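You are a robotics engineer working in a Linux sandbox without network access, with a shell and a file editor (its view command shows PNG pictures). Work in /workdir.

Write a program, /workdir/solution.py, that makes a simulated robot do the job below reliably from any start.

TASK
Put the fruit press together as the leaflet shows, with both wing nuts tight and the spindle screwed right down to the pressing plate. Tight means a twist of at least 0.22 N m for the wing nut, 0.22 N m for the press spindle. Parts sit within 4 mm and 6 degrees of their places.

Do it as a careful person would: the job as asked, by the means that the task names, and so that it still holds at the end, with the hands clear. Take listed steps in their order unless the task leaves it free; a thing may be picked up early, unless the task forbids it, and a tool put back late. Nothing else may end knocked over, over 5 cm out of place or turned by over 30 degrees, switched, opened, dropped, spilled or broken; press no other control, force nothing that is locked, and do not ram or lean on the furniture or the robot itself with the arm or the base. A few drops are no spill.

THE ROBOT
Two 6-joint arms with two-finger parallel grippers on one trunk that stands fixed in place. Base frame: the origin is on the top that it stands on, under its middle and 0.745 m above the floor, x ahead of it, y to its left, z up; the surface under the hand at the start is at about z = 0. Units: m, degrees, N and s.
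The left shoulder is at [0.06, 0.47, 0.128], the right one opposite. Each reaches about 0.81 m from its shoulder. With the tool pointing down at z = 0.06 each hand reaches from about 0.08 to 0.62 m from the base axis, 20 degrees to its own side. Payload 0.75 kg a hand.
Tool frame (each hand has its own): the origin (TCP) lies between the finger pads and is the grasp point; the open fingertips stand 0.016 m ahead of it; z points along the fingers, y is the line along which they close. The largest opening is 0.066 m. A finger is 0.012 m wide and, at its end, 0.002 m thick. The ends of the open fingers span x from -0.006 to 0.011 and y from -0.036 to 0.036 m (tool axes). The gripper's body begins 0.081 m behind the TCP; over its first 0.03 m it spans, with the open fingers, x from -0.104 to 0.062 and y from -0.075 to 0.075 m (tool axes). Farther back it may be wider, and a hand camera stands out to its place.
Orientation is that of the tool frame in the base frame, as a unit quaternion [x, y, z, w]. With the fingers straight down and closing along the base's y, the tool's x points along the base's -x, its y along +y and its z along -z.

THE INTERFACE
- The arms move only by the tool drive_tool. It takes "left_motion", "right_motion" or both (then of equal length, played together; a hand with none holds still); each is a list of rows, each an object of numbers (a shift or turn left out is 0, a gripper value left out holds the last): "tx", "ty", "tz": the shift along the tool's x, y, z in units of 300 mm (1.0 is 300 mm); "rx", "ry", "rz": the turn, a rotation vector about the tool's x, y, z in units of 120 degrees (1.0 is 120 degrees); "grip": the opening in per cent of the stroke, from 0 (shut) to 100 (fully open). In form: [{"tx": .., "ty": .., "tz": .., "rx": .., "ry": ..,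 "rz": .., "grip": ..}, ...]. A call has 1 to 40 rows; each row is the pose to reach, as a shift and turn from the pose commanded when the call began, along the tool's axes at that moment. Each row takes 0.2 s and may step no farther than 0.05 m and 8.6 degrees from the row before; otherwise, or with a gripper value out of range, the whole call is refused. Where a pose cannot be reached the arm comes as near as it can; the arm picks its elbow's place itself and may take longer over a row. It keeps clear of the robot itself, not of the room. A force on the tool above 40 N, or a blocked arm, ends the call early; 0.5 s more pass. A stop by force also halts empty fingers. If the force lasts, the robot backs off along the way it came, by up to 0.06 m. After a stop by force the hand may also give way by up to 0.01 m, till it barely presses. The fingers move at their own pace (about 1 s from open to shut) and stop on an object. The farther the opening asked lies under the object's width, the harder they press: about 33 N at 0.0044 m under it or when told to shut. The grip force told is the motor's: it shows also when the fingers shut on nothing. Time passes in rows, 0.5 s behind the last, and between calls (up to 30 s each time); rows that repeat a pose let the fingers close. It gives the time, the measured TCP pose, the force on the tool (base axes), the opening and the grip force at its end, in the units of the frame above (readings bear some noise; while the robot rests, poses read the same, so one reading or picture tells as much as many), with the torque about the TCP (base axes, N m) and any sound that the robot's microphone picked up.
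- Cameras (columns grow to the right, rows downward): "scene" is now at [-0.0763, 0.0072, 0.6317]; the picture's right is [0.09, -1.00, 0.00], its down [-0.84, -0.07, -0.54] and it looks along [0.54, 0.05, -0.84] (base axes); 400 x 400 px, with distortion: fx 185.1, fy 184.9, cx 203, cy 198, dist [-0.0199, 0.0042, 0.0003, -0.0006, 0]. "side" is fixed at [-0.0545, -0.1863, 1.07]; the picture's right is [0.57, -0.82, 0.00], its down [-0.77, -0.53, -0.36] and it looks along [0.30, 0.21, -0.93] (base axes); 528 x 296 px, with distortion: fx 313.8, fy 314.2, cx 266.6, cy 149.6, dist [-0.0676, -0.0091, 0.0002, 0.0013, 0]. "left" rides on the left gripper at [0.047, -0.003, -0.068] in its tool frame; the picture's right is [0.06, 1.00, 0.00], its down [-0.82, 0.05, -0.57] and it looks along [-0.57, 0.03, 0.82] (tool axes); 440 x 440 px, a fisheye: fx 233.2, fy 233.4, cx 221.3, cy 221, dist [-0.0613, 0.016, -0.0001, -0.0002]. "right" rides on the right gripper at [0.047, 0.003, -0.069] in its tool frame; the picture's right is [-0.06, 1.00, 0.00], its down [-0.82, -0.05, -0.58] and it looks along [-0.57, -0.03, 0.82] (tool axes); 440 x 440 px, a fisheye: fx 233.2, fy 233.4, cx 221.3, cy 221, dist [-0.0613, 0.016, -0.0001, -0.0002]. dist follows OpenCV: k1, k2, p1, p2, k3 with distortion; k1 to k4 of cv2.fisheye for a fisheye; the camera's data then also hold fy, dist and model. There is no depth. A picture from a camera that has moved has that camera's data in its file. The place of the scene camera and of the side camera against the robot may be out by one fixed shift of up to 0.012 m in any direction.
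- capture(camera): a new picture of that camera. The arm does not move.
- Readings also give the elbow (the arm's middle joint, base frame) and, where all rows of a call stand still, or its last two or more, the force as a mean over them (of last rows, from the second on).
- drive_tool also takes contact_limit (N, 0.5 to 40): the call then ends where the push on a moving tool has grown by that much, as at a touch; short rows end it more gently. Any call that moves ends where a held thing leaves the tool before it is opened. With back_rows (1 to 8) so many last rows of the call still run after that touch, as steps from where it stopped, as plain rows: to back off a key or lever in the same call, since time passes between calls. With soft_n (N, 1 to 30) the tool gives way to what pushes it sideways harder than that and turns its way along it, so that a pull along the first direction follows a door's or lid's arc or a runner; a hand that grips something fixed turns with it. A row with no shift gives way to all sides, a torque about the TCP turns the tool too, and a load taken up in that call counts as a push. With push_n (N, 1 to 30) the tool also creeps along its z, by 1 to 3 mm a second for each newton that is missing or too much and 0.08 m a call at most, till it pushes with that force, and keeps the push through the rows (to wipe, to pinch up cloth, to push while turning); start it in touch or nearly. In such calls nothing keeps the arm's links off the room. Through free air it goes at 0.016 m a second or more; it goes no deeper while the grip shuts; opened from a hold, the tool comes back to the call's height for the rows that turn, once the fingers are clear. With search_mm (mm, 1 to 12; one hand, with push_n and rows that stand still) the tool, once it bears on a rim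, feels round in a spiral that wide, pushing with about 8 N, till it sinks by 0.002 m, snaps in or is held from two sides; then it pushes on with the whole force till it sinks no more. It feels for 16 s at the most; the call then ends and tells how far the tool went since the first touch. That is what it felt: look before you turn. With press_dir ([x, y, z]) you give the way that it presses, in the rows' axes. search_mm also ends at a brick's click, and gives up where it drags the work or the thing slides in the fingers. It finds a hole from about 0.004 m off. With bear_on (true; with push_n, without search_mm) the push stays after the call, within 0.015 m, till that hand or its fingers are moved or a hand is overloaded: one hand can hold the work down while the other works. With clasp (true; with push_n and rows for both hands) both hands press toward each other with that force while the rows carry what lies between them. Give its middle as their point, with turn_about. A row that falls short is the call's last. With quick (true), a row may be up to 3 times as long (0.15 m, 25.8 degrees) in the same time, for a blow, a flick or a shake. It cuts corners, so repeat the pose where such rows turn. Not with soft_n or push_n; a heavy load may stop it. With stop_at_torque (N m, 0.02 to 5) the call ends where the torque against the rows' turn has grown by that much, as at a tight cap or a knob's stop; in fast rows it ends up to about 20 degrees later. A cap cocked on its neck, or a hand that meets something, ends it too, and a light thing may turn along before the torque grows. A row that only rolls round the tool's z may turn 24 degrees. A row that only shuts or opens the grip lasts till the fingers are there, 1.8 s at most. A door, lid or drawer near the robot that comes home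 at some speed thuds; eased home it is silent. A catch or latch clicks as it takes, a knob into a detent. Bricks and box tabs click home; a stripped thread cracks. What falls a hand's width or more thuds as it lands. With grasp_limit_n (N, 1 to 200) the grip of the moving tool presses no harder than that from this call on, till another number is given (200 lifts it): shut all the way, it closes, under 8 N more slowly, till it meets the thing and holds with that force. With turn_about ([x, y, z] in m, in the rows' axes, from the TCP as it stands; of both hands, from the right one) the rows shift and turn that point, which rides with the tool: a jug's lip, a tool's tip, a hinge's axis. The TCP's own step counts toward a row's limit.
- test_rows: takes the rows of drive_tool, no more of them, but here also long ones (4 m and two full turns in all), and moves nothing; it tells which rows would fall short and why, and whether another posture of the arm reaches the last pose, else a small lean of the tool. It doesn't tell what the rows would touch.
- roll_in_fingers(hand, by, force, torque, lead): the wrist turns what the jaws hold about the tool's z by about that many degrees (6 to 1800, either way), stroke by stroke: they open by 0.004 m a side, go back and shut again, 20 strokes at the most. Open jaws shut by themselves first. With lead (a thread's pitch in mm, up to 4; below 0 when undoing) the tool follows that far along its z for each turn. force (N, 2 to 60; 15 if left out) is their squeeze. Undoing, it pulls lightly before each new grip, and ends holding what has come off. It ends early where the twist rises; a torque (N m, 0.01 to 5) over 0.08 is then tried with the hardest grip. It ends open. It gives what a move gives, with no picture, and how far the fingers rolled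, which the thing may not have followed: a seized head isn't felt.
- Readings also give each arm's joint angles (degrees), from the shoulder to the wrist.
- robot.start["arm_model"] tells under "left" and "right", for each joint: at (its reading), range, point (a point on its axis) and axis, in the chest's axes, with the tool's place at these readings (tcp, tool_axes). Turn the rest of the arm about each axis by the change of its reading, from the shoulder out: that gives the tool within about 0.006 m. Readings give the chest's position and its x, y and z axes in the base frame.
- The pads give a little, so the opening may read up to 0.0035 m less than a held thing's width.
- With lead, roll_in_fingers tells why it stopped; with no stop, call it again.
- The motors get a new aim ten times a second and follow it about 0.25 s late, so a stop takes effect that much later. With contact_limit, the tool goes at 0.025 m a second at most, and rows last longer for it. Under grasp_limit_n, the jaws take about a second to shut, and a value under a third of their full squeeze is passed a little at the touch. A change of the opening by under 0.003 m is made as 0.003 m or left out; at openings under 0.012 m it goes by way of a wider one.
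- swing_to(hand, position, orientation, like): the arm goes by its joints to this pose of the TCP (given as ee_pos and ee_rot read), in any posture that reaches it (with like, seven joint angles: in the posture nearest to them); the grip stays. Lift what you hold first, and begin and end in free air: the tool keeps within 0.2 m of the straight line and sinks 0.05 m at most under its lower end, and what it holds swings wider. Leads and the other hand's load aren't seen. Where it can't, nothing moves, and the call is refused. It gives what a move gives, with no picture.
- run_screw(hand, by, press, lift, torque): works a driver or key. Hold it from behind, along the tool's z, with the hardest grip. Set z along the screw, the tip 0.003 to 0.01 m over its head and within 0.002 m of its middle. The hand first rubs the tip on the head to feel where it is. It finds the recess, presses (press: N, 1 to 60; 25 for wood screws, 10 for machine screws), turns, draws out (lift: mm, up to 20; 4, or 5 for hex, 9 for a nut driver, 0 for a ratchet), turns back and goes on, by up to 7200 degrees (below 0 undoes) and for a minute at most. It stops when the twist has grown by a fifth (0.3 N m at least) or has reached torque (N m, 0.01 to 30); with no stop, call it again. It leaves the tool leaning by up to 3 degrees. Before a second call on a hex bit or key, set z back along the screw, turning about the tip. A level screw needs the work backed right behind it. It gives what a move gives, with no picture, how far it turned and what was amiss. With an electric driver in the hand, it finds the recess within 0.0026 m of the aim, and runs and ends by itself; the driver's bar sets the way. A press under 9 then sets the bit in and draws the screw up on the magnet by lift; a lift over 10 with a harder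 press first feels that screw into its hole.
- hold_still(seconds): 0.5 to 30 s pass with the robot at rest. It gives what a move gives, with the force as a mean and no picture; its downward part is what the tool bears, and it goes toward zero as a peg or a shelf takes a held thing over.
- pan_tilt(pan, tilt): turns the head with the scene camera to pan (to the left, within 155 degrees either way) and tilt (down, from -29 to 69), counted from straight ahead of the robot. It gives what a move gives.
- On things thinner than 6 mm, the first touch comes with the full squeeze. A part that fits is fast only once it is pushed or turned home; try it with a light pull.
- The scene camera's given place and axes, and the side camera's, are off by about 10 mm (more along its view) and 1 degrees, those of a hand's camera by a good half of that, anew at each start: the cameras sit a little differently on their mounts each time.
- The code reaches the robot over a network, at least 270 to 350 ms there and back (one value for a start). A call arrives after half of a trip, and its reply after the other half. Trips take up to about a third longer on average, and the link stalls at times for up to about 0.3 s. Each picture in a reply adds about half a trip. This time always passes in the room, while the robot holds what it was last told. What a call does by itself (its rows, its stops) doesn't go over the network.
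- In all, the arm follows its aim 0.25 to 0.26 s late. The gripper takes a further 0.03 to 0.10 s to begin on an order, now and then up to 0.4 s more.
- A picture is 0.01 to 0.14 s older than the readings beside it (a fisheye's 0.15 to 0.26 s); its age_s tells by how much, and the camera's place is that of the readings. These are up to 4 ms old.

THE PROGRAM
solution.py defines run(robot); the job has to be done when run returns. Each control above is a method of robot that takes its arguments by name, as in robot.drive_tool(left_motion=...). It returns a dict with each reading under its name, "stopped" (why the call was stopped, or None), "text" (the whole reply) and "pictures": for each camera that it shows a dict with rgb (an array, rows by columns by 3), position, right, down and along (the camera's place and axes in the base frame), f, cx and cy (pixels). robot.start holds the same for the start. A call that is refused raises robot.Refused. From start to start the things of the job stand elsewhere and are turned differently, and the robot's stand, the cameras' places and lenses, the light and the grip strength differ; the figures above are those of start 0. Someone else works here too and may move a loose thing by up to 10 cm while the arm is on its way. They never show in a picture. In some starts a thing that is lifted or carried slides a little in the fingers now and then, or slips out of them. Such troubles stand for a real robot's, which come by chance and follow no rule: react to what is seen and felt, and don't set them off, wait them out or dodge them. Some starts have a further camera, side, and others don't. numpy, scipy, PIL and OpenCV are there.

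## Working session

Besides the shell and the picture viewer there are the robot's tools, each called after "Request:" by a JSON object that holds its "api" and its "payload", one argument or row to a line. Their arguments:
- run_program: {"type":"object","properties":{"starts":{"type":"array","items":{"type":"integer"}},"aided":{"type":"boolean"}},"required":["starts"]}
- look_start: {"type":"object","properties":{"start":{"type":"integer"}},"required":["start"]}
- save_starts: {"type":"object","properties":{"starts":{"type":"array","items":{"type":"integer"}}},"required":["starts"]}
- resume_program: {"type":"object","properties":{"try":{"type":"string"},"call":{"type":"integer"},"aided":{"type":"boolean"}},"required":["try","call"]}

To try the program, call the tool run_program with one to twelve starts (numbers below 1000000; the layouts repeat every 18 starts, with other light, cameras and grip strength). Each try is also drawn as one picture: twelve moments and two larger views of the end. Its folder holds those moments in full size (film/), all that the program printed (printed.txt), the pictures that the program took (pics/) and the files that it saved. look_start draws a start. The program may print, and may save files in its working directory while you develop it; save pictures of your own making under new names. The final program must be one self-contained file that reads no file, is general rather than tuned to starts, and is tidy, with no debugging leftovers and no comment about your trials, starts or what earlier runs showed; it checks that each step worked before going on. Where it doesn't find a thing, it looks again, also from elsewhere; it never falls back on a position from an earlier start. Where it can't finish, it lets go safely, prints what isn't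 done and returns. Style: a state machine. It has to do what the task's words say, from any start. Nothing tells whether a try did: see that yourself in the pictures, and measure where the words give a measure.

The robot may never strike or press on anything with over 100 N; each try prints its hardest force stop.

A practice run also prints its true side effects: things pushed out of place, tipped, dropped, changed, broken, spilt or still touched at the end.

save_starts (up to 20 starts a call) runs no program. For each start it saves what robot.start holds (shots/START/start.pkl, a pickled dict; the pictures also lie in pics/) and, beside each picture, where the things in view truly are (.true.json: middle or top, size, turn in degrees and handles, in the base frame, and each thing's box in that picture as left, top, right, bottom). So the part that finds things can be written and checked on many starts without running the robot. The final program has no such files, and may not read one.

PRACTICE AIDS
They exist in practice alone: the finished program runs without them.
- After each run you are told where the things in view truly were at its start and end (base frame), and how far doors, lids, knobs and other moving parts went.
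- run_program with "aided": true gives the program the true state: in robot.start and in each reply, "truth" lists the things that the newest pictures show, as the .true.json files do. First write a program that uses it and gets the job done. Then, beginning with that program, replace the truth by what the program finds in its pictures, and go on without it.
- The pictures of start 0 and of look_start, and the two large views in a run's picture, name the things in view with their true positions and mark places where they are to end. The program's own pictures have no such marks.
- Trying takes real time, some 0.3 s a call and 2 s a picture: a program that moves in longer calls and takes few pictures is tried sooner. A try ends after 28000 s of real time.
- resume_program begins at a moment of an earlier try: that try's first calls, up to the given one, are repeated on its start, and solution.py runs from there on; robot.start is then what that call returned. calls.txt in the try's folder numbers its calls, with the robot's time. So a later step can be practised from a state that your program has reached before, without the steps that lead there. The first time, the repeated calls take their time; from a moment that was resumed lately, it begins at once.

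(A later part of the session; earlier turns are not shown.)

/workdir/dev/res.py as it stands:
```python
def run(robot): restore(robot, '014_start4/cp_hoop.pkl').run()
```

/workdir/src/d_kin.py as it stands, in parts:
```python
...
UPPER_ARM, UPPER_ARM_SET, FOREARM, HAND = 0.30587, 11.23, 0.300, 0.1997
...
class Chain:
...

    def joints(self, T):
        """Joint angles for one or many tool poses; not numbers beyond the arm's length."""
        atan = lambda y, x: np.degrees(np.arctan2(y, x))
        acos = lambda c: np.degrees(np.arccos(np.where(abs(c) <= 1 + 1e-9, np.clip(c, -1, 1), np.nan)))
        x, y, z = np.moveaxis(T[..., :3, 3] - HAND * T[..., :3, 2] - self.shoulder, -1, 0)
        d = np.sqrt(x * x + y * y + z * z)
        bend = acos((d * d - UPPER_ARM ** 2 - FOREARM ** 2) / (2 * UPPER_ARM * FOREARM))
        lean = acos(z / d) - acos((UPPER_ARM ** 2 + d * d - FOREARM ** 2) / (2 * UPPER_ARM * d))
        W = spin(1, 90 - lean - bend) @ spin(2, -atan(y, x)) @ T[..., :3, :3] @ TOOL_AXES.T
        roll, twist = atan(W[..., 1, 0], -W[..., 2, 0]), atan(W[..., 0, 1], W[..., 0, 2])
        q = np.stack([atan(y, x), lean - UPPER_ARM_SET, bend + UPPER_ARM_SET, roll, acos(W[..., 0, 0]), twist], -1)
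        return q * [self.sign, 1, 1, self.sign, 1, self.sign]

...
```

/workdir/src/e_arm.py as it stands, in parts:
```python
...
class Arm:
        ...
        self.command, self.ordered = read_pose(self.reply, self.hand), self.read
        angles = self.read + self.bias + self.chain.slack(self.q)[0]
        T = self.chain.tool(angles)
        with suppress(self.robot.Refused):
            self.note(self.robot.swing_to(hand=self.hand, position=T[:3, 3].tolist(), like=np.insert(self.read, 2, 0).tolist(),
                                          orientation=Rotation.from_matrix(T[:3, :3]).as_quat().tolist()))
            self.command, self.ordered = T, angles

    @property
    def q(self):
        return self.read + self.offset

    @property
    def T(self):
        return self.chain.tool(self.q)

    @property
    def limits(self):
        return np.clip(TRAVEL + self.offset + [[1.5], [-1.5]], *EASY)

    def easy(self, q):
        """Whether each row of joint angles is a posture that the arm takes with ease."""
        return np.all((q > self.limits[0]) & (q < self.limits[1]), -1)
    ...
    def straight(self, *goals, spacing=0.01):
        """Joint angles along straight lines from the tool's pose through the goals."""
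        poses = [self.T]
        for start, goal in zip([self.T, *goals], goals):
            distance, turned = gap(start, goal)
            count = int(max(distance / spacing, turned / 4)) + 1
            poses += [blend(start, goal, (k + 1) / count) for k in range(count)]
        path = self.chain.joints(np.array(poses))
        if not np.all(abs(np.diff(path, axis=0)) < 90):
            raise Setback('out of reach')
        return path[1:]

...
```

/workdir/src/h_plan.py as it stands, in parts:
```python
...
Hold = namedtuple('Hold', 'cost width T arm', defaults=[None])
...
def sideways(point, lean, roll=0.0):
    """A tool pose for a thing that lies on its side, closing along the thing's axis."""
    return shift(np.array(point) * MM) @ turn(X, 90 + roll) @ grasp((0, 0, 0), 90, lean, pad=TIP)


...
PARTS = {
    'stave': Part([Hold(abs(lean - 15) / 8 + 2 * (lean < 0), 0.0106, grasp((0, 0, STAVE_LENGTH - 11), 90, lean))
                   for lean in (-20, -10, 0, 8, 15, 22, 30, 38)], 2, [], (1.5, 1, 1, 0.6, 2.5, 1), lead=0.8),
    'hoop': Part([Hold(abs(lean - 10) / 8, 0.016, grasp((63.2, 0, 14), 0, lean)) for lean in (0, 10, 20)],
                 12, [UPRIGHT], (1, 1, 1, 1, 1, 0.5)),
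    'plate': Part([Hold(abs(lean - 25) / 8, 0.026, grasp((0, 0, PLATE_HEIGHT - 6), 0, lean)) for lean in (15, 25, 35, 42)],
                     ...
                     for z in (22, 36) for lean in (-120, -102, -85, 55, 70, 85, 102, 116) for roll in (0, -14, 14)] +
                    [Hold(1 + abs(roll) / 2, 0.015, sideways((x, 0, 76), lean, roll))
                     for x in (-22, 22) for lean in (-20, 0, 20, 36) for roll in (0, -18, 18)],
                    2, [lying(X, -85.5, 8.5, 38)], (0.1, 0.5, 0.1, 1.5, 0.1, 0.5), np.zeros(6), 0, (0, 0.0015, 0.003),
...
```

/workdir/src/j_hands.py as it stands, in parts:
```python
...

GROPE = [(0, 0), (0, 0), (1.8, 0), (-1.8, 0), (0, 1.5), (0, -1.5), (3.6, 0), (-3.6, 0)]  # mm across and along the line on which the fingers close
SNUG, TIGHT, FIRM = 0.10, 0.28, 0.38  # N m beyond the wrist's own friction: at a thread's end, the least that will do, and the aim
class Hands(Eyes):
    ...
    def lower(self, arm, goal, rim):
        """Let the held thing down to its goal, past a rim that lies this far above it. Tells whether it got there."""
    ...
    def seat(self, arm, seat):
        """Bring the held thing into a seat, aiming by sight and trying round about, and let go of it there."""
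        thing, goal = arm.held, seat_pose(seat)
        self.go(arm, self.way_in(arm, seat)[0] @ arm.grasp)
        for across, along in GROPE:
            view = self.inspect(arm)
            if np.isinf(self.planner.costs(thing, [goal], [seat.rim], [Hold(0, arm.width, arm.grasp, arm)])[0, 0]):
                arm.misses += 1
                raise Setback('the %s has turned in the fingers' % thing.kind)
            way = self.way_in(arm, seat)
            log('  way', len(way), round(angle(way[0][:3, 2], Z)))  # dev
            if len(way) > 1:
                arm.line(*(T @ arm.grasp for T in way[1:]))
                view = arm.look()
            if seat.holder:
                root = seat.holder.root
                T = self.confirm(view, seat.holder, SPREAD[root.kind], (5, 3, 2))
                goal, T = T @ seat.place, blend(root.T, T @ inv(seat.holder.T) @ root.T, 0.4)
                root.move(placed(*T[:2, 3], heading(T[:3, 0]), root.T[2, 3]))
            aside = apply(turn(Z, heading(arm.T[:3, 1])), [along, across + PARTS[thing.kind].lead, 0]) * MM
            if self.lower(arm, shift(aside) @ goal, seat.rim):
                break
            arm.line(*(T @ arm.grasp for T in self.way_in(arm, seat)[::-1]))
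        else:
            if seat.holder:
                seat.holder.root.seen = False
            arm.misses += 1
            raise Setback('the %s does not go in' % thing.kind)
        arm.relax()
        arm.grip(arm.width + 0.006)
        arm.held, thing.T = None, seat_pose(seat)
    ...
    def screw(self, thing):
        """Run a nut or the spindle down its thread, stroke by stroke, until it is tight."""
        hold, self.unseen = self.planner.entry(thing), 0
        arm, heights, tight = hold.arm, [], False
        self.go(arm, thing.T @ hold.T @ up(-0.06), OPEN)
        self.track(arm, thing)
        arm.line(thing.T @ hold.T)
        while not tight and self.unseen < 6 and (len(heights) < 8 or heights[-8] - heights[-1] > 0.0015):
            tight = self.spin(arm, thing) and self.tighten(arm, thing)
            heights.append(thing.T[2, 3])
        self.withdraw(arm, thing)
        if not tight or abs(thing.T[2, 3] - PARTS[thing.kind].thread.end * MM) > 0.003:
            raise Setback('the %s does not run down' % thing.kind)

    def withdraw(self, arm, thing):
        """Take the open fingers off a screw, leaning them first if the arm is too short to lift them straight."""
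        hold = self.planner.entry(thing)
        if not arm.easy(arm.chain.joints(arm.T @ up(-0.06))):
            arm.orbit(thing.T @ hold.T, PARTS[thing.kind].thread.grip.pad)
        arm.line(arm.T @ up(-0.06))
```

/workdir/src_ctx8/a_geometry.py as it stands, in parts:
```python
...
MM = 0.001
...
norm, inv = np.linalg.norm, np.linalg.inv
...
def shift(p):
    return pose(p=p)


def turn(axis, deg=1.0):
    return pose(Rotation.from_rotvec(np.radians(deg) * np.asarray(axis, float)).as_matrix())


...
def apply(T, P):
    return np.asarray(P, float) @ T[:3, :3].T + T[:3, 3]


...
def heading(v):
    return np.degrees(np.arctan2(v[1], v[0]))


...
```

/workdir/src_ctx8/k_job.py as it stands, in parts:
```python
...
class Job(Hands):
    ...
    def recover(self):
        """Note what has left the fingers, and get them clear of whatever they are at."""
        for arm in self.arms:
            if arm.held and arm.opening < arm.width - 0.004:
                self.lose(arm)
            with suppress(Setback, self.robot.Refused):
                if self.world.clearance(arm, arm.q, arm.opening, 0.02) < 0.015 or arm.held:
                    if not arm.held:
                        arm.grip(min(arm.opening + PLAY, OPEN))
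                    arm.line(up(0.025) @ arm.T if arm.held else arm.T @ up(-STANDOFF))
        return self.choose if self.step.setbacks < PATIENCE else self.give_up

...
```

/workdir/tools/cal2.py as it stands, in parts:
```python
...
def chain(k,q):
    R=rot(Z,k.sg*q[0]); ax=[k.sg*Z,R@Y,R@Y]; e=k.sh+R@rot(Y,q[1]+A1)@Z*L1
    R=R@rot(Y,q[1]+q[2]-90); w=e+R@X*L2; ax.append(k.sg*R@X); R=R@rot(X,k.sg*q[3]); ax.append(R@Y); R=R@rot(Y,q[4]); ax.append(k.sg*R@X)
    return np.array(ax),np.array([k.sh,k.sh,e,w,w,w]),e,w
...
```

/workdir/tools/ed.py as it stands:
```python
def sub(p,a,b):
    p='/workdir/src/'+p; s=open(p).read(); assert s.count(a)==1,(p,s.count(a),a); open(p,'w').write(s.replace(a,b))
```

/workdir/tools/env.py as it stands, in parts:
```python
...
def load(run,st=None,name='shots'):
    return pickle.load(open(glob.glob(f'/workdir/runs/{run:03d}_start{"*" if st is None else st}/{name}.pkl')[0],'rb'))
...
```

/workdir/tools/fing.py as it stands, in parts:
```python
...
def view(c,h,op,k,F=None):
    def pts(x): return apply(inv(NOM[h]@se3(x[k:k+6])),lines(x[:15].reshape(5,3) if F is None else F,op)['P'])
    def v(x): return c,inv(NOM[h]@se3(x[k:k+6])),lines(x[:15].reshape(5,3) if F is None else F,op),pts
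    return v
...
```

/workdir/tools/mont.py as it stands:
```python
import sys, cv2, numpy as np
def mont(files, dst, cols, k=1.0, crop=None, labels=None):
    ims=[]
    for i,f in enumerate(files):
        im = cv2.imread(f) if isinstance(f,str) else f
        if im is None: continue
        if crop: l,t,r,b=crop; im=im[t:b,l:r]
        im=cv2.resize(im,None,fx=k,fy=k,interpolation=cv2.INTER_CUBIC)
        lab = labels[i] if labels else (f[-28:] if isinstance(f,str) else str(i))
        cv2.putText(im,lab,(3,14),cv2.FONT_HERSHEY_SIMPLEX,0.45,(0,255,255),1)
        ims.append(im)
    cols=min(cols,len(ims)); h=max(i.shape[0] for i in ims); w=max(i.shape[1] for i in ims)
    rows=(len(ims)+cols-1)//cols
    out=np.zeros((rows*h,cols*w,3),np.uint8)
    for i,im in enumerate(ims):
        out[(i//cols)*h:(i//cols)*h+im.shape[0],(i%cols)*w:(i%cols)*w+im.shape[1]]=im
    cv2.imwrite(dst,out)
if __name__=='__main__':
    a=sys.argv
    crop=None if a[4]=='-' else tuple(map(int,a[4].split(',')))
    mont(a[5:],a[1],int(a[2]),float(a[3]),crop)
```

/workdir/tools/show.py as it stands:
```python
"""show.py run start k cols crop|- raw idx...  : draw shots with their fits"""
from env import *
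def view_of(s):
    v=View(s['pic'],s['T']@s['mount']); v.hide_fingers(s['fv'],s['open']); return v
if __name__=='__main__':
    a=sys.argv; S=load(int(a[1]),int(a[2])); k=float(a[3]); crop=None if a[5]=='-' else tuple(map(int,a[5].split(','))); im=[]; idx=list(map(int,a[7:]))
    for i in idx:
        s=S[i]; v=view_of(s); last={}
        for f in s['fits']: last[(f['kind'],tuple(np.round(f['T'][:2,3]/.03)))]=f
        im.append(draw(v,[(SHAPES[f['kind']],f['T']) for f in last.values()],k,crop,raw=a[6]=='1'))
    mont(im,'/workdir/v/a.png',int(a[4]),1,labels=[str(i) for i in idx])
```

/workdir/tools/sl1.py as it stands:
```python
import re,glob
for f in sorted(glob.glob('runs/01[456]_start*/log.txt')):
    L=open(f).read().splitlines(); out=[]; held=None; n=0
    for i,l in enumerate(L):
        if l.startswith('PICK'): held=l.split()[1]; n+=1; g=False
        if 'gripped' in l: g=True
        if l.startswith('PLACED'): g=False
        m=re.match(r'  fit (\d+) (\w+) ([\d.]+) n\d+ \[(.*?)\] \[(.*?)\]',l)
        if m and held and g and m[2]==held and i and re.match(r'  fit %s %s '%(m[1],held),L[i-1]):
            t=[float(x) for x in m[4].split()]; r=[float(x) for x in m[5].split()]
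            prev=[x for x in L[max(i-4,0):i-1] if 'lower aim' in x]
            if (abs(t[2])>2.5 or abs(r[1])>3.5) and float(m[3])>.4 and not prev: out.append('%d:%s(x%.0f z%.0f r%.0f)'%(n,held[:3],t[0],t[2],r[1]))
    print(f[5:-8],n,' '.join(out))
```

```bash
cd /workdir; sed -i 's#runs/01\[456\]_start\*#runs/0[12][04567]_start*#' tools/sl1.py; python tools/sl1.py | cut -c1-330
```

```text
010_start1 0 
010_start15 0 
010_start2 0 
010_start3 0 
010_start5 0 
010_start6 0 
010_start8 0 
010_start9 0 
014_start0 9 3:sta(x3 z-3 r-2) 5:sta(x3 z-6 r-3) 6:sta(x-2 z3 r1) 7:sta(x5 z3 r-1) 9:sta(x7 z8 r1)
014_start15 4 1:sta(x2 z-2 r5) 3:sta(x-2 z4 r1)
014_start3 18 5:sta(x-2 z3 r1) 7:sta(x-2 z3 r4) 9:sta(x-3 z3 r1) 10:sta(x-4 z4 r-1) 13:sta(x-1 z0 r4) 14:sta(x-4 z3 r4) 14:sta(x-4 z4 r3)
014_start4 21 4:sta(x-5 z3 r-1) 5:sta(x-1 z3 r0) 6:sta(x0 z4 r1) 7:sta(x1 z5 r3) 8:sta(x-2 z2 r5) 9:sta(x1 z-1 r4) 12:sta(x-3 z2 r5) 13:sta(x-1 z4 r3)
014_start5 0 
014_start9 9 1:sta(x-1 z-5 r-1) 6:sta(x-2 z2 r10) 9:sta(x-6 z5 r7)
015_start4 10 5:nut(x1 z-2 r-4) 7:spi(x-4 z5 r-6) 7:spi(x5 z-3 r-1) 7:spi(x-0 z-2 r4) 7:spi(x6 z-6 r-1) 7:spi(x5 z-6 r2)
016_start10 27 13:hoo(x-5 z3 r3)
016_start11 25 24:nut(x1 z-3 r-3)
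016_start12 19 1:sta(x0 z3 r-2) 15:pla(x-1 z3 r1)
016_start13 25 22:nut(x-0 z-1 r6)
016_start14 23 5:sta(x0 z5 r0) 6:sta(x-1 z-3 r1) 8:sta(x-4 z-7 r4) 22:hoo(x0 z4 r1)
016_start16 24 6:sta(x-1 z3 r1) 7:sta(x-3 z-5 r2)
016_start17 14 4:nut(x-1 z0 r6) 13:nut(x-0 z-1 r4)
016_start19 18 7:sta(x-4 z-6 r4) 16:nut(x1 z-2 r4) 17:nut(x1 z0 r4)
016_start20 18 1:sta(x-2 z-5 r2)
016_start21 18 16:nut(x-1 z0 r4)
016_start33 9 
016_start7 17 1:sta(x1 z-3 r-0) 13:hoo(x-0 z7 r-0)
017_start36 18 6:sta(x1 z-3 r-0)
017_start37 10 
017_start38 19 1:sta(x-1 z-5 r2)
017_start39 7 
017_start40 18 11:sta(x-1 z4 r-1) 16:nut(x-0 z-1 r4)
017_start41 18 3:sta(x-3 z-4 r3) 16:nut(x-1 z1 r4) 17:nut(x1 z-2 r5) 17:nut(x-1 z1 r-4) 17:nut(x1 z-2 r4) 17:nut(x-1 z1 r-5)
017_start42 18 14:pla(x2 z-5 r1)
017_start43 18 3:sta(x-2 z-4 r2) 7:sta(x1 z-5 r-1) 8:sta(x0 z4 r1) 17:nut(x1 z6 r3)
017_start44 18 13:hoo(x1 z-2 r4)
017_start45 7 
017_start46 18 8:sta(x1 z3 r-3)
017_start47 4 
020_start48 18 3:sta(x-1 z4 r1) 4:sta(x1 z4 r1) 5:sta(x0 z3 r3) 14:pla(x-1 z3 r1)
020_start49 18 7:sta(x0 z-6 r0)
020_start50 19 3:sta(x-1 z5 r1) 11:sta(x0 z3 r2) 18:nut(x1 z-4 r-2)
020_start51 18 9:sta(x-0 z3 r1) 12:sta(x-0 z4 r2) 15:bea(x3 z3 r-1) 16:nut(x0 z-3 r-1)
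020_start52 20 8:sta(x-0 z-1 r5) 19:nut(x-0 z3 r22) 19:nut(x-1 z5 r12)
020_start53 18 12:sta(x0 z3 r1)
020_start54 18 3:sta(x-1 z3 r-0) 11:sta(x-1 z3 r1) 12:sta(x-4 z-5 r3) 17:nut(x-0 z3 r1)
020_start55 19 6:sta(x-0 z-3 r0) 7:sta(x-3 z-5 r4) 8:sta(x1 z-3 r-0)
020_start56 19 1:sta(x-0 z-4 r0) 6:sta(x-3 z-5 r3)
020_start57 17 
020_start58 18 1:sta(x2 z3 r3) 17:nut(x0 z0 r-7)
020_start59 18 12:sta(x-2 z3 r1)
```

```bash
cd /workdir; cat dev/x3.py tools/dr1.py tools/res.sh tools/build.py; ls -la runs/016_start*/scenes.pkl
```

```text
START = int(os.getcwd().split('start')[-1]) if 'start' in os.getcwd() else int(os.environ.get('START', 0))
SHORT, DROP = (17, 33), (19, 20, 21)
SCENES = []
class Exp(Job):
    def photograph(self, thing, at):
        first = len(SHOTS)
        for k in range(3):
            with suppress(Setback): self.face(np.r_[at[:2], 0.02], 0.27 if k < 2 else 0.33, k > 0)
        for arm in self.arms:
            with suppress(Setback): self.park(arm)
        out = self.robot.capture(camera='scene')
        SCENES.append(dict(kind=thing.kind, at=at, shots=list(range(first, len(SHOTS))), pic=out['pictures']['scene'], truth=out.get('truth'),
                           world=[(t.kind, t.T, t.seen) for t in self.world.things if t is not thing]))
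        pickle.dump(SCENES, open('scenes.pkl', 'wb'))
        log('DROPPED', thing.kind, at / MM, SCENES[-1]['shots'], 'call', self.robot.n)
    def skip(self, thing):
        self.world.things.remove(thing); self.step.done = True
    def choose(self):
        if START in SHORT:
            for step in self.steps[:13]: step.done = True
        if START in DROP and self.steps[13].done and not self.world.all('beam'):
            self.world.add('beam', self.base.T @ self.steps[14].places[0]).seen = True
        return super().choose()
    def place(self):
        arm = next(arm for arm in self.arms if arm.held)
        k = self.steps.index(self.step); rng = np.random.default_rng(START * 100 + k)
        if START not in DROP or k in (0, 2, 3, 6, 9): return super().place()
        thing = arm.held; seat = self.planner.put(arm, self.goals())
        self.park(self.arms[arm is self.arms[0]])
        goal = arm.chain.joints(self.way_in(arm, seat)[0] @ arm.grasp)
        points = np.array([arm.q] + list(self.world.route(arm, goal, arm.opening)))
        dense = np.concatenate([np.linspace(a, b, 30, endpoint=False) for a, b in zip(points, points[1:])])
        way = np.r_[0, np.cumsum(norm(np.diff(arm.chain.tool(dense)[:, :3, 3], axis=0), axis=1))]
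        share = rng.uniform(0.15, 0.95); n = np.searchsorted(way, share * way[-1])
        arm.through(dense[1:n + 1:3]); at = apply(arm.T, PAD); log('drop share %.2f' % share)
        arm.held = None; arm.grip(OPEN)
        self.photograph(thing, at); self.skip(thing)
        return self.choose
    def recover(self):
        lost = [arm.held for arm in self.arms if arm.held and arm.opening < arm.width - 0.004]
        at = [apply(arm.T, PAD) for arm in self.arms if arm.held]
        state = super().recover()
        if lost:
            log('LOST', lost[0].kind, at[0] / MM)
            self.photograph(lost[0], at[0])
            if lost[0].kind == 'stave': self.skip(lost[0])
        return state
    def pick(self):
        if self.step.kind == 'stave':
            loose = [t for t in self.world.all('stave') if all(t is not s.thing for s in self.steps)]
            if len(loose) > 6: loose = sorted(loose, key=lambda t: -t.T[1, 3])[:-6]
        return super().pick()
def run(robot): Exp(robot).run()
from show import *
im=[];lab=[]
for st in (7,14,17,19,20,21):
    S=load(16,st)
    for k,sc in enumerate(load(16,st,'scenes')):
        if (sc['kind']=='stave')==(sys.argv[1]=='s') and sc['shots']:
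            v=view_of(S[sc['shots'][0]]); im.append(draw(v,[],.8,(0,0,440,300),raw=True)); lab.append('%d.%d %s z%.0f'%(st,k,sc['kind'],sc['at'][2]*1e3))
mont(im,'/workdir/v/a.png',5,1,labels=lab)
#!/bin/bash
# res.sh RUNDIR cpname : build a dev program that resumes from a checkpoint
cd /workdir; echo "def run(robot): restore(robot, '$1/cp_$2.pkl').run()" > dev/res.py; python tools/build.py res; grep "CHECKPOINT $2 " runs/$1/log.txt
import sys,glob,re
src=''.join(open(f).read() for f in sorted(glob.glob('/workdir/src/[a-z]_*.py')))
if sys.argv[1:]==['final']:
    src=''.join(l for l in src.splitlines(True) if not l.rstrip().endswith('# dev'))
else:
    src+='\n'+open('/workdir/dev/devhead.py').read()+''.join('\n'+open('/workdir/dev/'+f+'.py').read() for f in sys.argv[1:])
    src+='''
_run = run
def run(robot):
    try: _run(Counted(robot))
    except Exception:
        import traceback; log(traceback.format_exc()); print(traceback.format_exc()[-600:])
    finally: dev_dump()
'''
compile(src,'solution.py','exec'); open('/workdir/solution.py','w').write(src); print(len(src.splitlines()),'lines')
-rw-r--r-- 1 agent agent  487683 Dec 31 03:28 runs/016_start14/scenes.pkl
-rw-r--r-- 1 agent agent  487683 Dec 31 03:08 runs/016_start17/scenes.pkl
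-rw-r--r-- 1 agent agent 6289464 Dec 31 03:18 runs/016_start19/scenes.pkl
-rw-r--r-- 1 agent agent 6289464 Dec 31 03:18 runs/016_start20/scenes.pkl
-rw-r--r-- 1 agent agent 6289464 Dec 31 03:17 runs/016_start21/scenes.pkl
-rw-r--r-- 1 agent agent  487683 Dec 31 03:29 runs/016_start7/scenes.pkl
```

```bash
cd /workdir; cat src/a_geometry.py
```

```text
import copy
from collections import namedtuple
from contextlib import suppress

import cv2
import numpy as np
from scipy.spatial.transform import Rotation

# ------------------------------------------------------------------ geometry
# Poses are 4 x 4 matrices; lengths are in metres and angles in degrees.

MM = 0.001
X, Y, Z = np.eye(3)
norm, inv = np.linalg.norm, np.linalg.inv


def unit(v):
    return np.asarray(v, float) / norm(v)


def pose(R=np.eye(3), p=(0, 0, 0)):
    T = np.eye(4)
    T[:3, :3], T[:3, 3] = R, p
    return T


def shift(p):
    return pose(p=p)


def turn(axis, deg=1.0):
    return pose(Rotation.from_rotvec(np.radians(deg) * np.asarray(axis, float)).as_matrix())


def nudge(v):
    """A small motion from millimetres and degrees."""
    return shift(v[:3] * MM) @ turn(v[3:6])


def apply(T, P):
    return np.asarray(P, float) @ T[:3, :3].T + T[:3, 3]


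def rotvec(T):
    return np.degrees(Rotation.from_matrix(T[:3, :3]).as_rotvec())


def gap(A, B):
    """Distance and angle between two poses."""
    return norm(A[:3, 3] - B[:3, 3]), norm(rotvec(inv(A) @ B))


def blend(A, B, s):
    return pose((A @ turn(rotvec(inv(A) @ B), s))[:3, :3], A[:3, 3] + s * (B[:3, 3] - A[:3, 3]))


def about(p, T):
    """The motion T carried out about the point p."""
    return shift(p) @ T @ shift(-np.asarray(p))


def up(dz):
    return shift([0, 0, dz])


def heading(v):
    return np.degrees(np.arctan2(v[1], v[0]))


def angle(a, b):
    return np.degrees(np.arctan2(norm(np.cross(a, b)), np.dot(a, b)))


def wrap(deg, period=360):
    return (deg + period / 2) % period - period / 2


def placed(x, y, yaw=0.0, z=0.0):
    return shift([x, y, z]) @ turn(Z, yaw)


def level(T):
    """The pose T with its z axis set upright."""
    return placed(T[0, 3], T[1, 3], heading(T[:3, 0]), T[2, 3])


def circle(r, n=12):
    a = np.arange(n) * 2 * np.pi / n
    return r * np.c_[np.cos(a), np.sin(a)]


def rect(a, b):
    return np.array([[a, b], [-a, b], [-a, -b], [a, -b]]) / 2


def loft(rings):
    """A solid from (outline, height) rings that run outward, up and inward again."""
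    return np.array([np.c_[outline, np.full(len(outline), z)] for outline, z in rings])


def lathe(profile, n=32):
    return loft([(circle(r, n), z) for r, z in profile])


def prism(outline, z0, z1):
    outline = np.array(outline, float)
    middle = outline * 0 + outline.mean(0)
    return loft([(middle, z0), (outline, z0), (outline, z1), (middle, z1)])


def rod(r, z0, z1, n=24):
    return prism(circle(r, n), z0, z1)


def bore(r, z0, z1):
    """The two rims of a hole through another solid."""
    return lathe([(r, z0), (r + 1, z0 + 0.5), (r + 1, z1 - 0.5), (r, z1)], 20)


def pick(fields, keep):
    return {name: values[keep] for name, values in fields.items()}


class Shape:
    """A part's outline and faces, from (finish, solid) pairs in millimetres."""

    def __init__(self, solids):
        self.solids, edges, faces = solids, [], []
        for finish, grid in solids:
            a = grid * MM
            b, d = np.roll(a, -1, 1), np.roll(a, -1, 0)
            c = np.roll(b, -1, 0)
            n = np.cross(c - a, d - b)
            n /= norm(n, axis=-1, keepdims=True) + 1e-15
            for p, q, m in ((a, b, np.roll(n, 1, 0)), (d, a, np.roll(n, 1, 1))):
                edges.append([v.reshape(-1, 3) for v in (p, q, n, m)] + [np.full(n.size // 3, finish)])
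            faces += [np.stack(corners, -2).reshape(-1, 3, 3) for corners in ((a, b, c), (a, c, d))]
        A, B, N1, N2, finish = map(np.concatenate, zip(*edges))
        convex = np.sum(np.cross(N1, N2) * (B - A), 1) > 1e-9
        self.all = dict(A=A, B=B, N1=N1, N2=N2, finish=finish, index=np.arange(len(A)))
        self.lines = pick(self.all, convex)
        faces = np.concatenate(faces)
        normals = np.cross(faces[:, 1] - faces[:, 0], faces[:, 2] - faces[:, 0])
        real = norm(normals, axis=1) > 1e-12
        self.faces, self.normals = faces[real], normals[real]

    def depth(self, eye, P):
        """The share of the way from the eye to each point at which a face is first met."""
        faces = self.faces - eye
        height = np.sum(self.normals * faces[:, 0], 1)
        front = height < 0
        faces, height, normals, rays = faces[front], height[front], self.normals[front], P - eye
        hit = np.ones((len(rays), len(faces)), bool)
        for k in range(3):
            hit &= rays @ np.cross(faces[:, k], faces[:, (k + 1) % 3]).T <= 0
        i, j = np.nonzero(hit)
        share = np.full(len(rays), np.inf)
        np.minimum.at(share, i, height[j] / np.minimum(np.sum(rays[i] * normals[j], 1), -1e-20))
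        return share

    def edges(self, eye, spacing):
        """Points on the edges that the eye sees, about `spacing` radians apart."""
        E = dict(self.lines)
        E['front1'], E['front2'] = (np.sum((eye - E['A']) * E[n], 1) > 0 for n in ('N1', 'N2'))
        E['rim'] = E['front1'] != E['front2']
        E = pick(E, E['rim'] | (E['front1'] & (np.sum(E['N1'] * E['N2'], 1) < 0.6)))
        sight = eye - E['A']
        steps = norm(np.cross(E['B'] - E['A'], sight), axis=1) / np.sum(sight ** 2, 1) / spacing
        total = np.r_[0, np.cumsum(steps)]
        marks = np.arange(0.5, total[-1])
        k = np.searchsorted(total, marks) - 1
        E = pick(E, k)
        E['t'] = ((marks - total[k]) / steps[k])[:, None]
        E['P'] = E['A'] + E['t'] * (E['B'] - E['A'])
        E['D'] = (E['B'] - E['A']) / norm(E['B'] - E['A'], axis=1, keepdims=True)
        E['out'] = E['N1'] + E['N2']
        E = pick(E, self.depth(eye, E['P'] + 0.1 * MM * E['out']) > 0.998)
        E['free'] = E['rim'] & np.isinf(self.depth(eye, E['P'] + 0.5 * MM * E['out']))
        return E
```

```bash
cd /workdir; cp -r src src_ctx9; cd tools; python dr1.py o; python - <<'E'
from env import *
for st in (7,14,17,19,20,21):
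    for k,sc in enumerate(load(16,st,'scenes')):
        nm={'stave':'stave','hoop':'hoop','plate':'plate','beam':'beam','nut':'nut','spindle':'spindle'}[sc['kind']]
        S=load(16,st); tr=[t for i in sc['shots'] for t in (S[i].get('truth') or [])]+list(sc['truth'] or [])
        c=[t for t in tr if nm in t['name'] and (nm!='stave' or abs(t.get('tilt',0))>3)]
        c=sorted(c,key=lambda t:norm(np.array(t['centre'][:2])-sc['at'][:2]))[:1]
        print(st,k,sc['kind'],np.round(sc['at']*1e3),[(t['centre'],t['yaw'],t.get('tilt'),t['foot_top_z']) for t in c])
E
```

```text
7 0 beam [ 356. -378.  200.] [([0.271, -0.38, 0.022], 109.0, 79, [0.0, 0.043])]
14 0 hoop [435. 268.  42.] [([0.381, 0.298, 0.007], -100.0, 0, [0.0, 0.014])]
17 0 beam [ 361. -379.   41.] [([0.354, -0.377, 0.006], -98.0, 0, [0.0, 0.012])]
19 0 stave [360. 202. 216.] [([0.273, 0.173, 0.006], 114.0, 90, [0.0, 0.011])]
19 1 stave [290. 147. 315.] [([0.273, 0.173, 0.006], 114.0, 90, [0.0, 0.011])]
19 2 stave [285. 191. 239.] [([0.273, 0.175, 0.006], 115.0, 90, [0.0, 0.011])]
19 3 stave [296. -21. 270.] [([0.271, -0.062, 0.028], -25.0, 120, [-0.001, 0.057])]
19 4 stave [ 211. -231.  245.] [([0.252, -0.27, 0.006], -180.0, 90, [0.0, 0.011])]
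19 5 stave [225. -99. 258.] [([0.271, -0.062, 0.028], -25.0, 120, [-0.001, 0.057])]
19 6 stave [ 160. -110.  150.] [([0.167, -0.024, 0.006], 16.0, 90, [0.0, 0.011])]
19 7 hoop [371. 171. 226.] [([0.374, 0.081, 0.079], -54.0, 68, [-0.004, 0.163])]
19 8 plate [469. 386. 220.] [([0.511, 0.368, 0.056], -13.0, 0, [0.0, 0.113])]
19 9 beam [344. -43. 228.] [([0.355, -0.051, 0.041], -88.0, 163, [0.0, 0.082])]
19 10 nut [342. 127. 239.] [([0.411, -0.155, 0.009], 154.0, 90, [0.0, 0.018])]
19 11 nut [342. -92. 250.] [([0.328, -0.225, 0.009], 29.0, 90, [-0.007, 0.024])]
19 12 spindle [446. -99. 144.] []
20 0 stave [204.  12. 209.] [([0.115, -0.033, 0.006], 107.0, 90, [0.0, 0.011])]
20 1 stave [179.  23. 251.] [([0.167, -0.061, 0.006], -47.0, 90, [0.0, 0.011])]
20 2 stave [169.  33. 225.] [([0.115, -0.033, 0.006], 107.0, 90, [0.0, 0.011])]
20 3 stave [ 267. -134.  458.] [([0.285, -0.079, 0.049], 30.0, 77, [0.026, 0.072])]
20 4 stave [ 245. -154.  256.] [([0.282, -0.109, 0.054], 153.0, 60, [0.025, 0.082])]
20 5 stave [ 229. -277.  244.] [([0.135, -0.329, 0.006], -17.0, 90, [0.0, 0.011])]
20 6 stave [ 305. -229.  224.] [([0.233, -0.229, 0.012], 47.0, 96, [0.0, 0.025])]
20 7 hoop [223. 135. 254.] [([0.302, 0.17, 0.007], -96.0, 0, [0.0, 0.014])]
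20 8 plate [358. 165. 233.] [([0.487, 0.215, 0.033], -75.0, 110, [-0.053, 0.118])]
20 9 beam [ 270. -147.  215.] [([0.172, -0.182, 0.036], 48.0, 165, [0.0, 0.072])]
20 10 nut [ 367. -105.  190.] [([0.499, -0.218, 0.009], -88.0, 90, [-0.007, 0.024])]
20 11 nut [ 260. -227.  232.] [([0.499, -0.218, 0.009], -88.0, 90, [-0.007, 0.024])]
20 12 spindle [ 285. -149.  233.] []
21 0 stave [312. 330. 155.] [([0.325, 0.415, 0.012], -99.0, 90, [0.0, 0.024])]
21 1 stave [271. 159. 243.] [([0.218, 0.11, 0.012], 131.0, 90, [0.0, 0.024])]
21 2 stave [279.  86. 201.] [([0.218, 0.11, 0.012], 131.0, 90, [0.0, 0.024])]
21 3 stave [ 207. -170.  241.] [([0.234, -0.163, 0.024], -8.0, 90, [0.012, 0.036])]
21 4 stave [ 228. -130.  240.] [([0.233, -0.165, 0.024], -15.0, 90, [0.012, 0.036])]
21 5 stave [ 255. -144.  255.] [([0.23, -0.165, 0.024], -15.0, 90, [0.012, 0.036])]
21 6 stave [284. -87. 284.] [([0.262, -0.089, 0.012], -65.0, 90, [0.0, 0.024])]
21 7 hoop [491. 258. 133.] [([0.429, 0.247, 0.007], -70.0, 0, [0.0, 0.014])]
21 8 plate [467. 237. 223.] [([0.476, 0.238, 0.07], 110.0, 0, [0.014, 0.126])]
21 9 beam [358. -23. 213.] [([0.371, -0.045, 0.04], 97.0, 18, [0.0, 0.081])]
21 10 nut [383. -38. 192.] [([0.547, 0.045, 0.009], 54.0, 90, [0.0, 0.018])]
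21 11 nut [481. -63.  55.] [([0.484, -0.066, 0.009], 44.0, 90, [0.0, 0.018])]
21 12 spindle [ 500. -164.  123.] []
```

View /workdir/v/a.png

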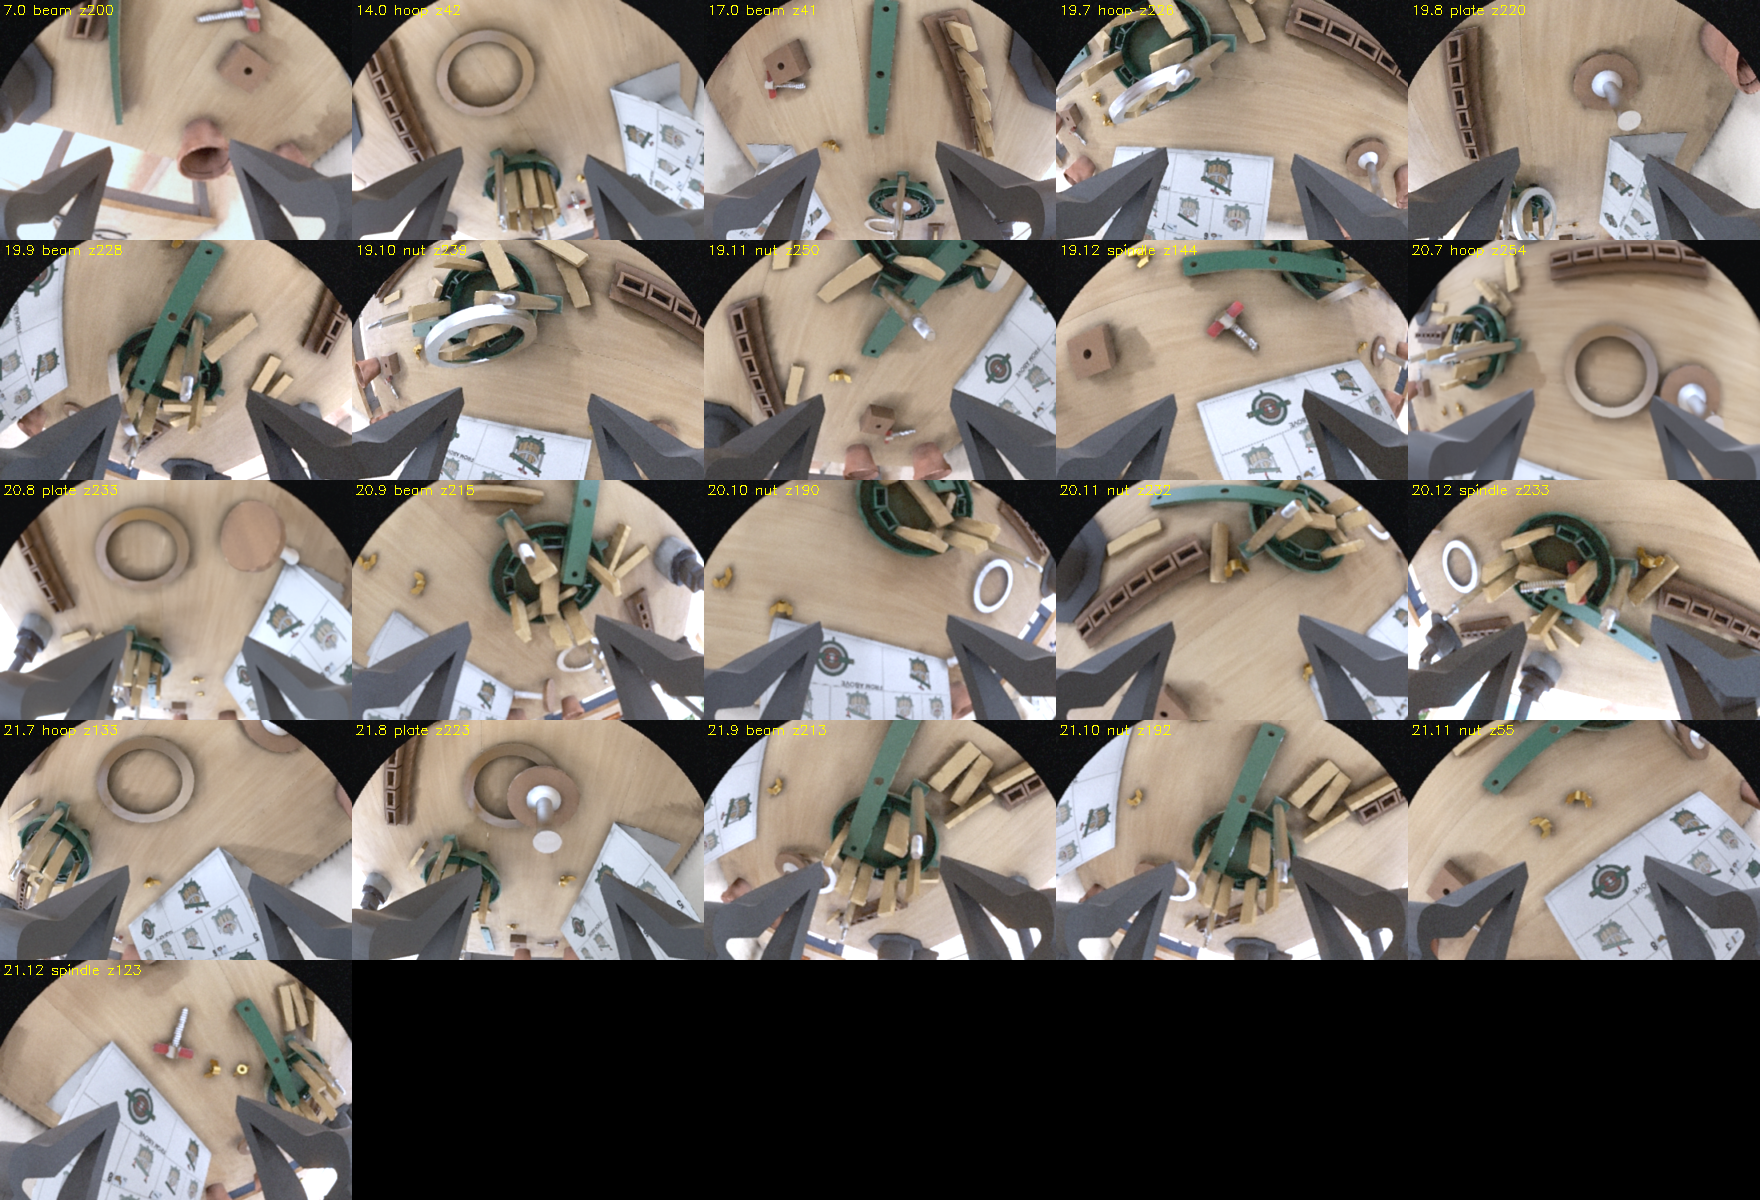

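```bash
cd /workdir/tools; cat ed.py; cat > e10.py <<'E'
from ed import sub
# spindle: prefer the hold that shows the shank, either way up
sub('h_plan.py',"""                    [Hold(1 + abs(roll) / 2, 0.015, sideways((x, 0, 76), lean, roll))
                     for x in (-22, 22) for lean in (-20, 0, 20, 36) for roll in (0, -18, 18)],""",
"""                    [Hold(1 + abs(roll) / 2 + 5 * (x < 0), 0.015, sideways((x, 0, 76), lean, roll + over))
                     for x in (-22, 22) for lean in (-20, 0, 20, 36) for roll in (0, -18, 18) for over in (0, 180)],""")
# groping frame
sub('j_hands.py',"# mm across and along the line on which the fingers close","# mm toward the camera, and aside")
sub('j_hands.py',"        for across, along in GROPE:\n","        for toward, aside in GROPE:\n")
sub('j_hands.py',"""            aside = apply(turn(Z, heading(arm.T[:3, 1])), [along, across + PARTS[thing.kind].lead, 0]) * MM
            if self.lower(arm, shift(aside) @ goal, seat.rim):
                break
""","""            off = apply(turn(Z, heading((view.T - goal)[:3, 3])), [toward + PARTS[thing.kind].lead, aside, 0]) * MM
            try:
                if self.lower(arm, shift(off) @ goal, seat.rim):
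                    break
            except Setback:
                if not arm.robbed:
                    raise
                break
""")
sub('e_arm.py',"""    @property
    def twist(self):""","""    @property
    def robbed(self):
        \"\"\"Whether the held thing has left the fingers.\"\"\"
        return bool(self.held) and self.opening < self.width - 0.004

    @property
    def twist(self):""")
sub('k_job.py',"if arm.held and arm.opening < arm.width - 0.004:","if arm.robbed:")
# a straight line may be cut short a little at the arm's full length
sub('d_kin.py',"""    def joints(self, T):
        \"\"\"Joint angles for one or many tool poses; not numbers beyond the arm's length.\"\"\"""",
"""    def joints(self, T, short=0.0):
        \"\"\"Joint angles for one or many tool poses; not numbers where the arm's length is more than `short` too little.\"\"\"""")
sub('d_kin.py',"""        d = np.sqrt(x * x + y * y + z * z)
""","""        far = np.sqrt(x * x + y * y + z * z)
        d = np.clip(UPPER_ARM + FOREARM - 0.1 * MM, far - short, far)
""")
sub('d_kin.py',"lean = acos(z / d) -","lean = acos(z / far) -")
sub('e_arm.py',"path = self.chain.joints(np.array(poses))\n        if not np.all","path = self.chain.joints(np.array(poses), 0.008)\n        if not np.all")
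# tight before the fingers are withdrawn
sub('j_hands.py',"""        self.withdraw(arm, thing)
        if not tight or""","""        with suppress(Setback):
            self.withdraw(arm, thing)
        if not tight or""")
E
python e10.py; cd ..; git diff --stat 2>/dev/null | tail -1; diff -r src src_ctx9 | grep -c '^[<>]'
```

```text
def sub(p,a,b):
    p='/workdir/src/'+p; s=open(p).read(); assert s.count(a)==1,(p,s.count(a),a); open(p,'w').write(s.replace(a,b))
38
```

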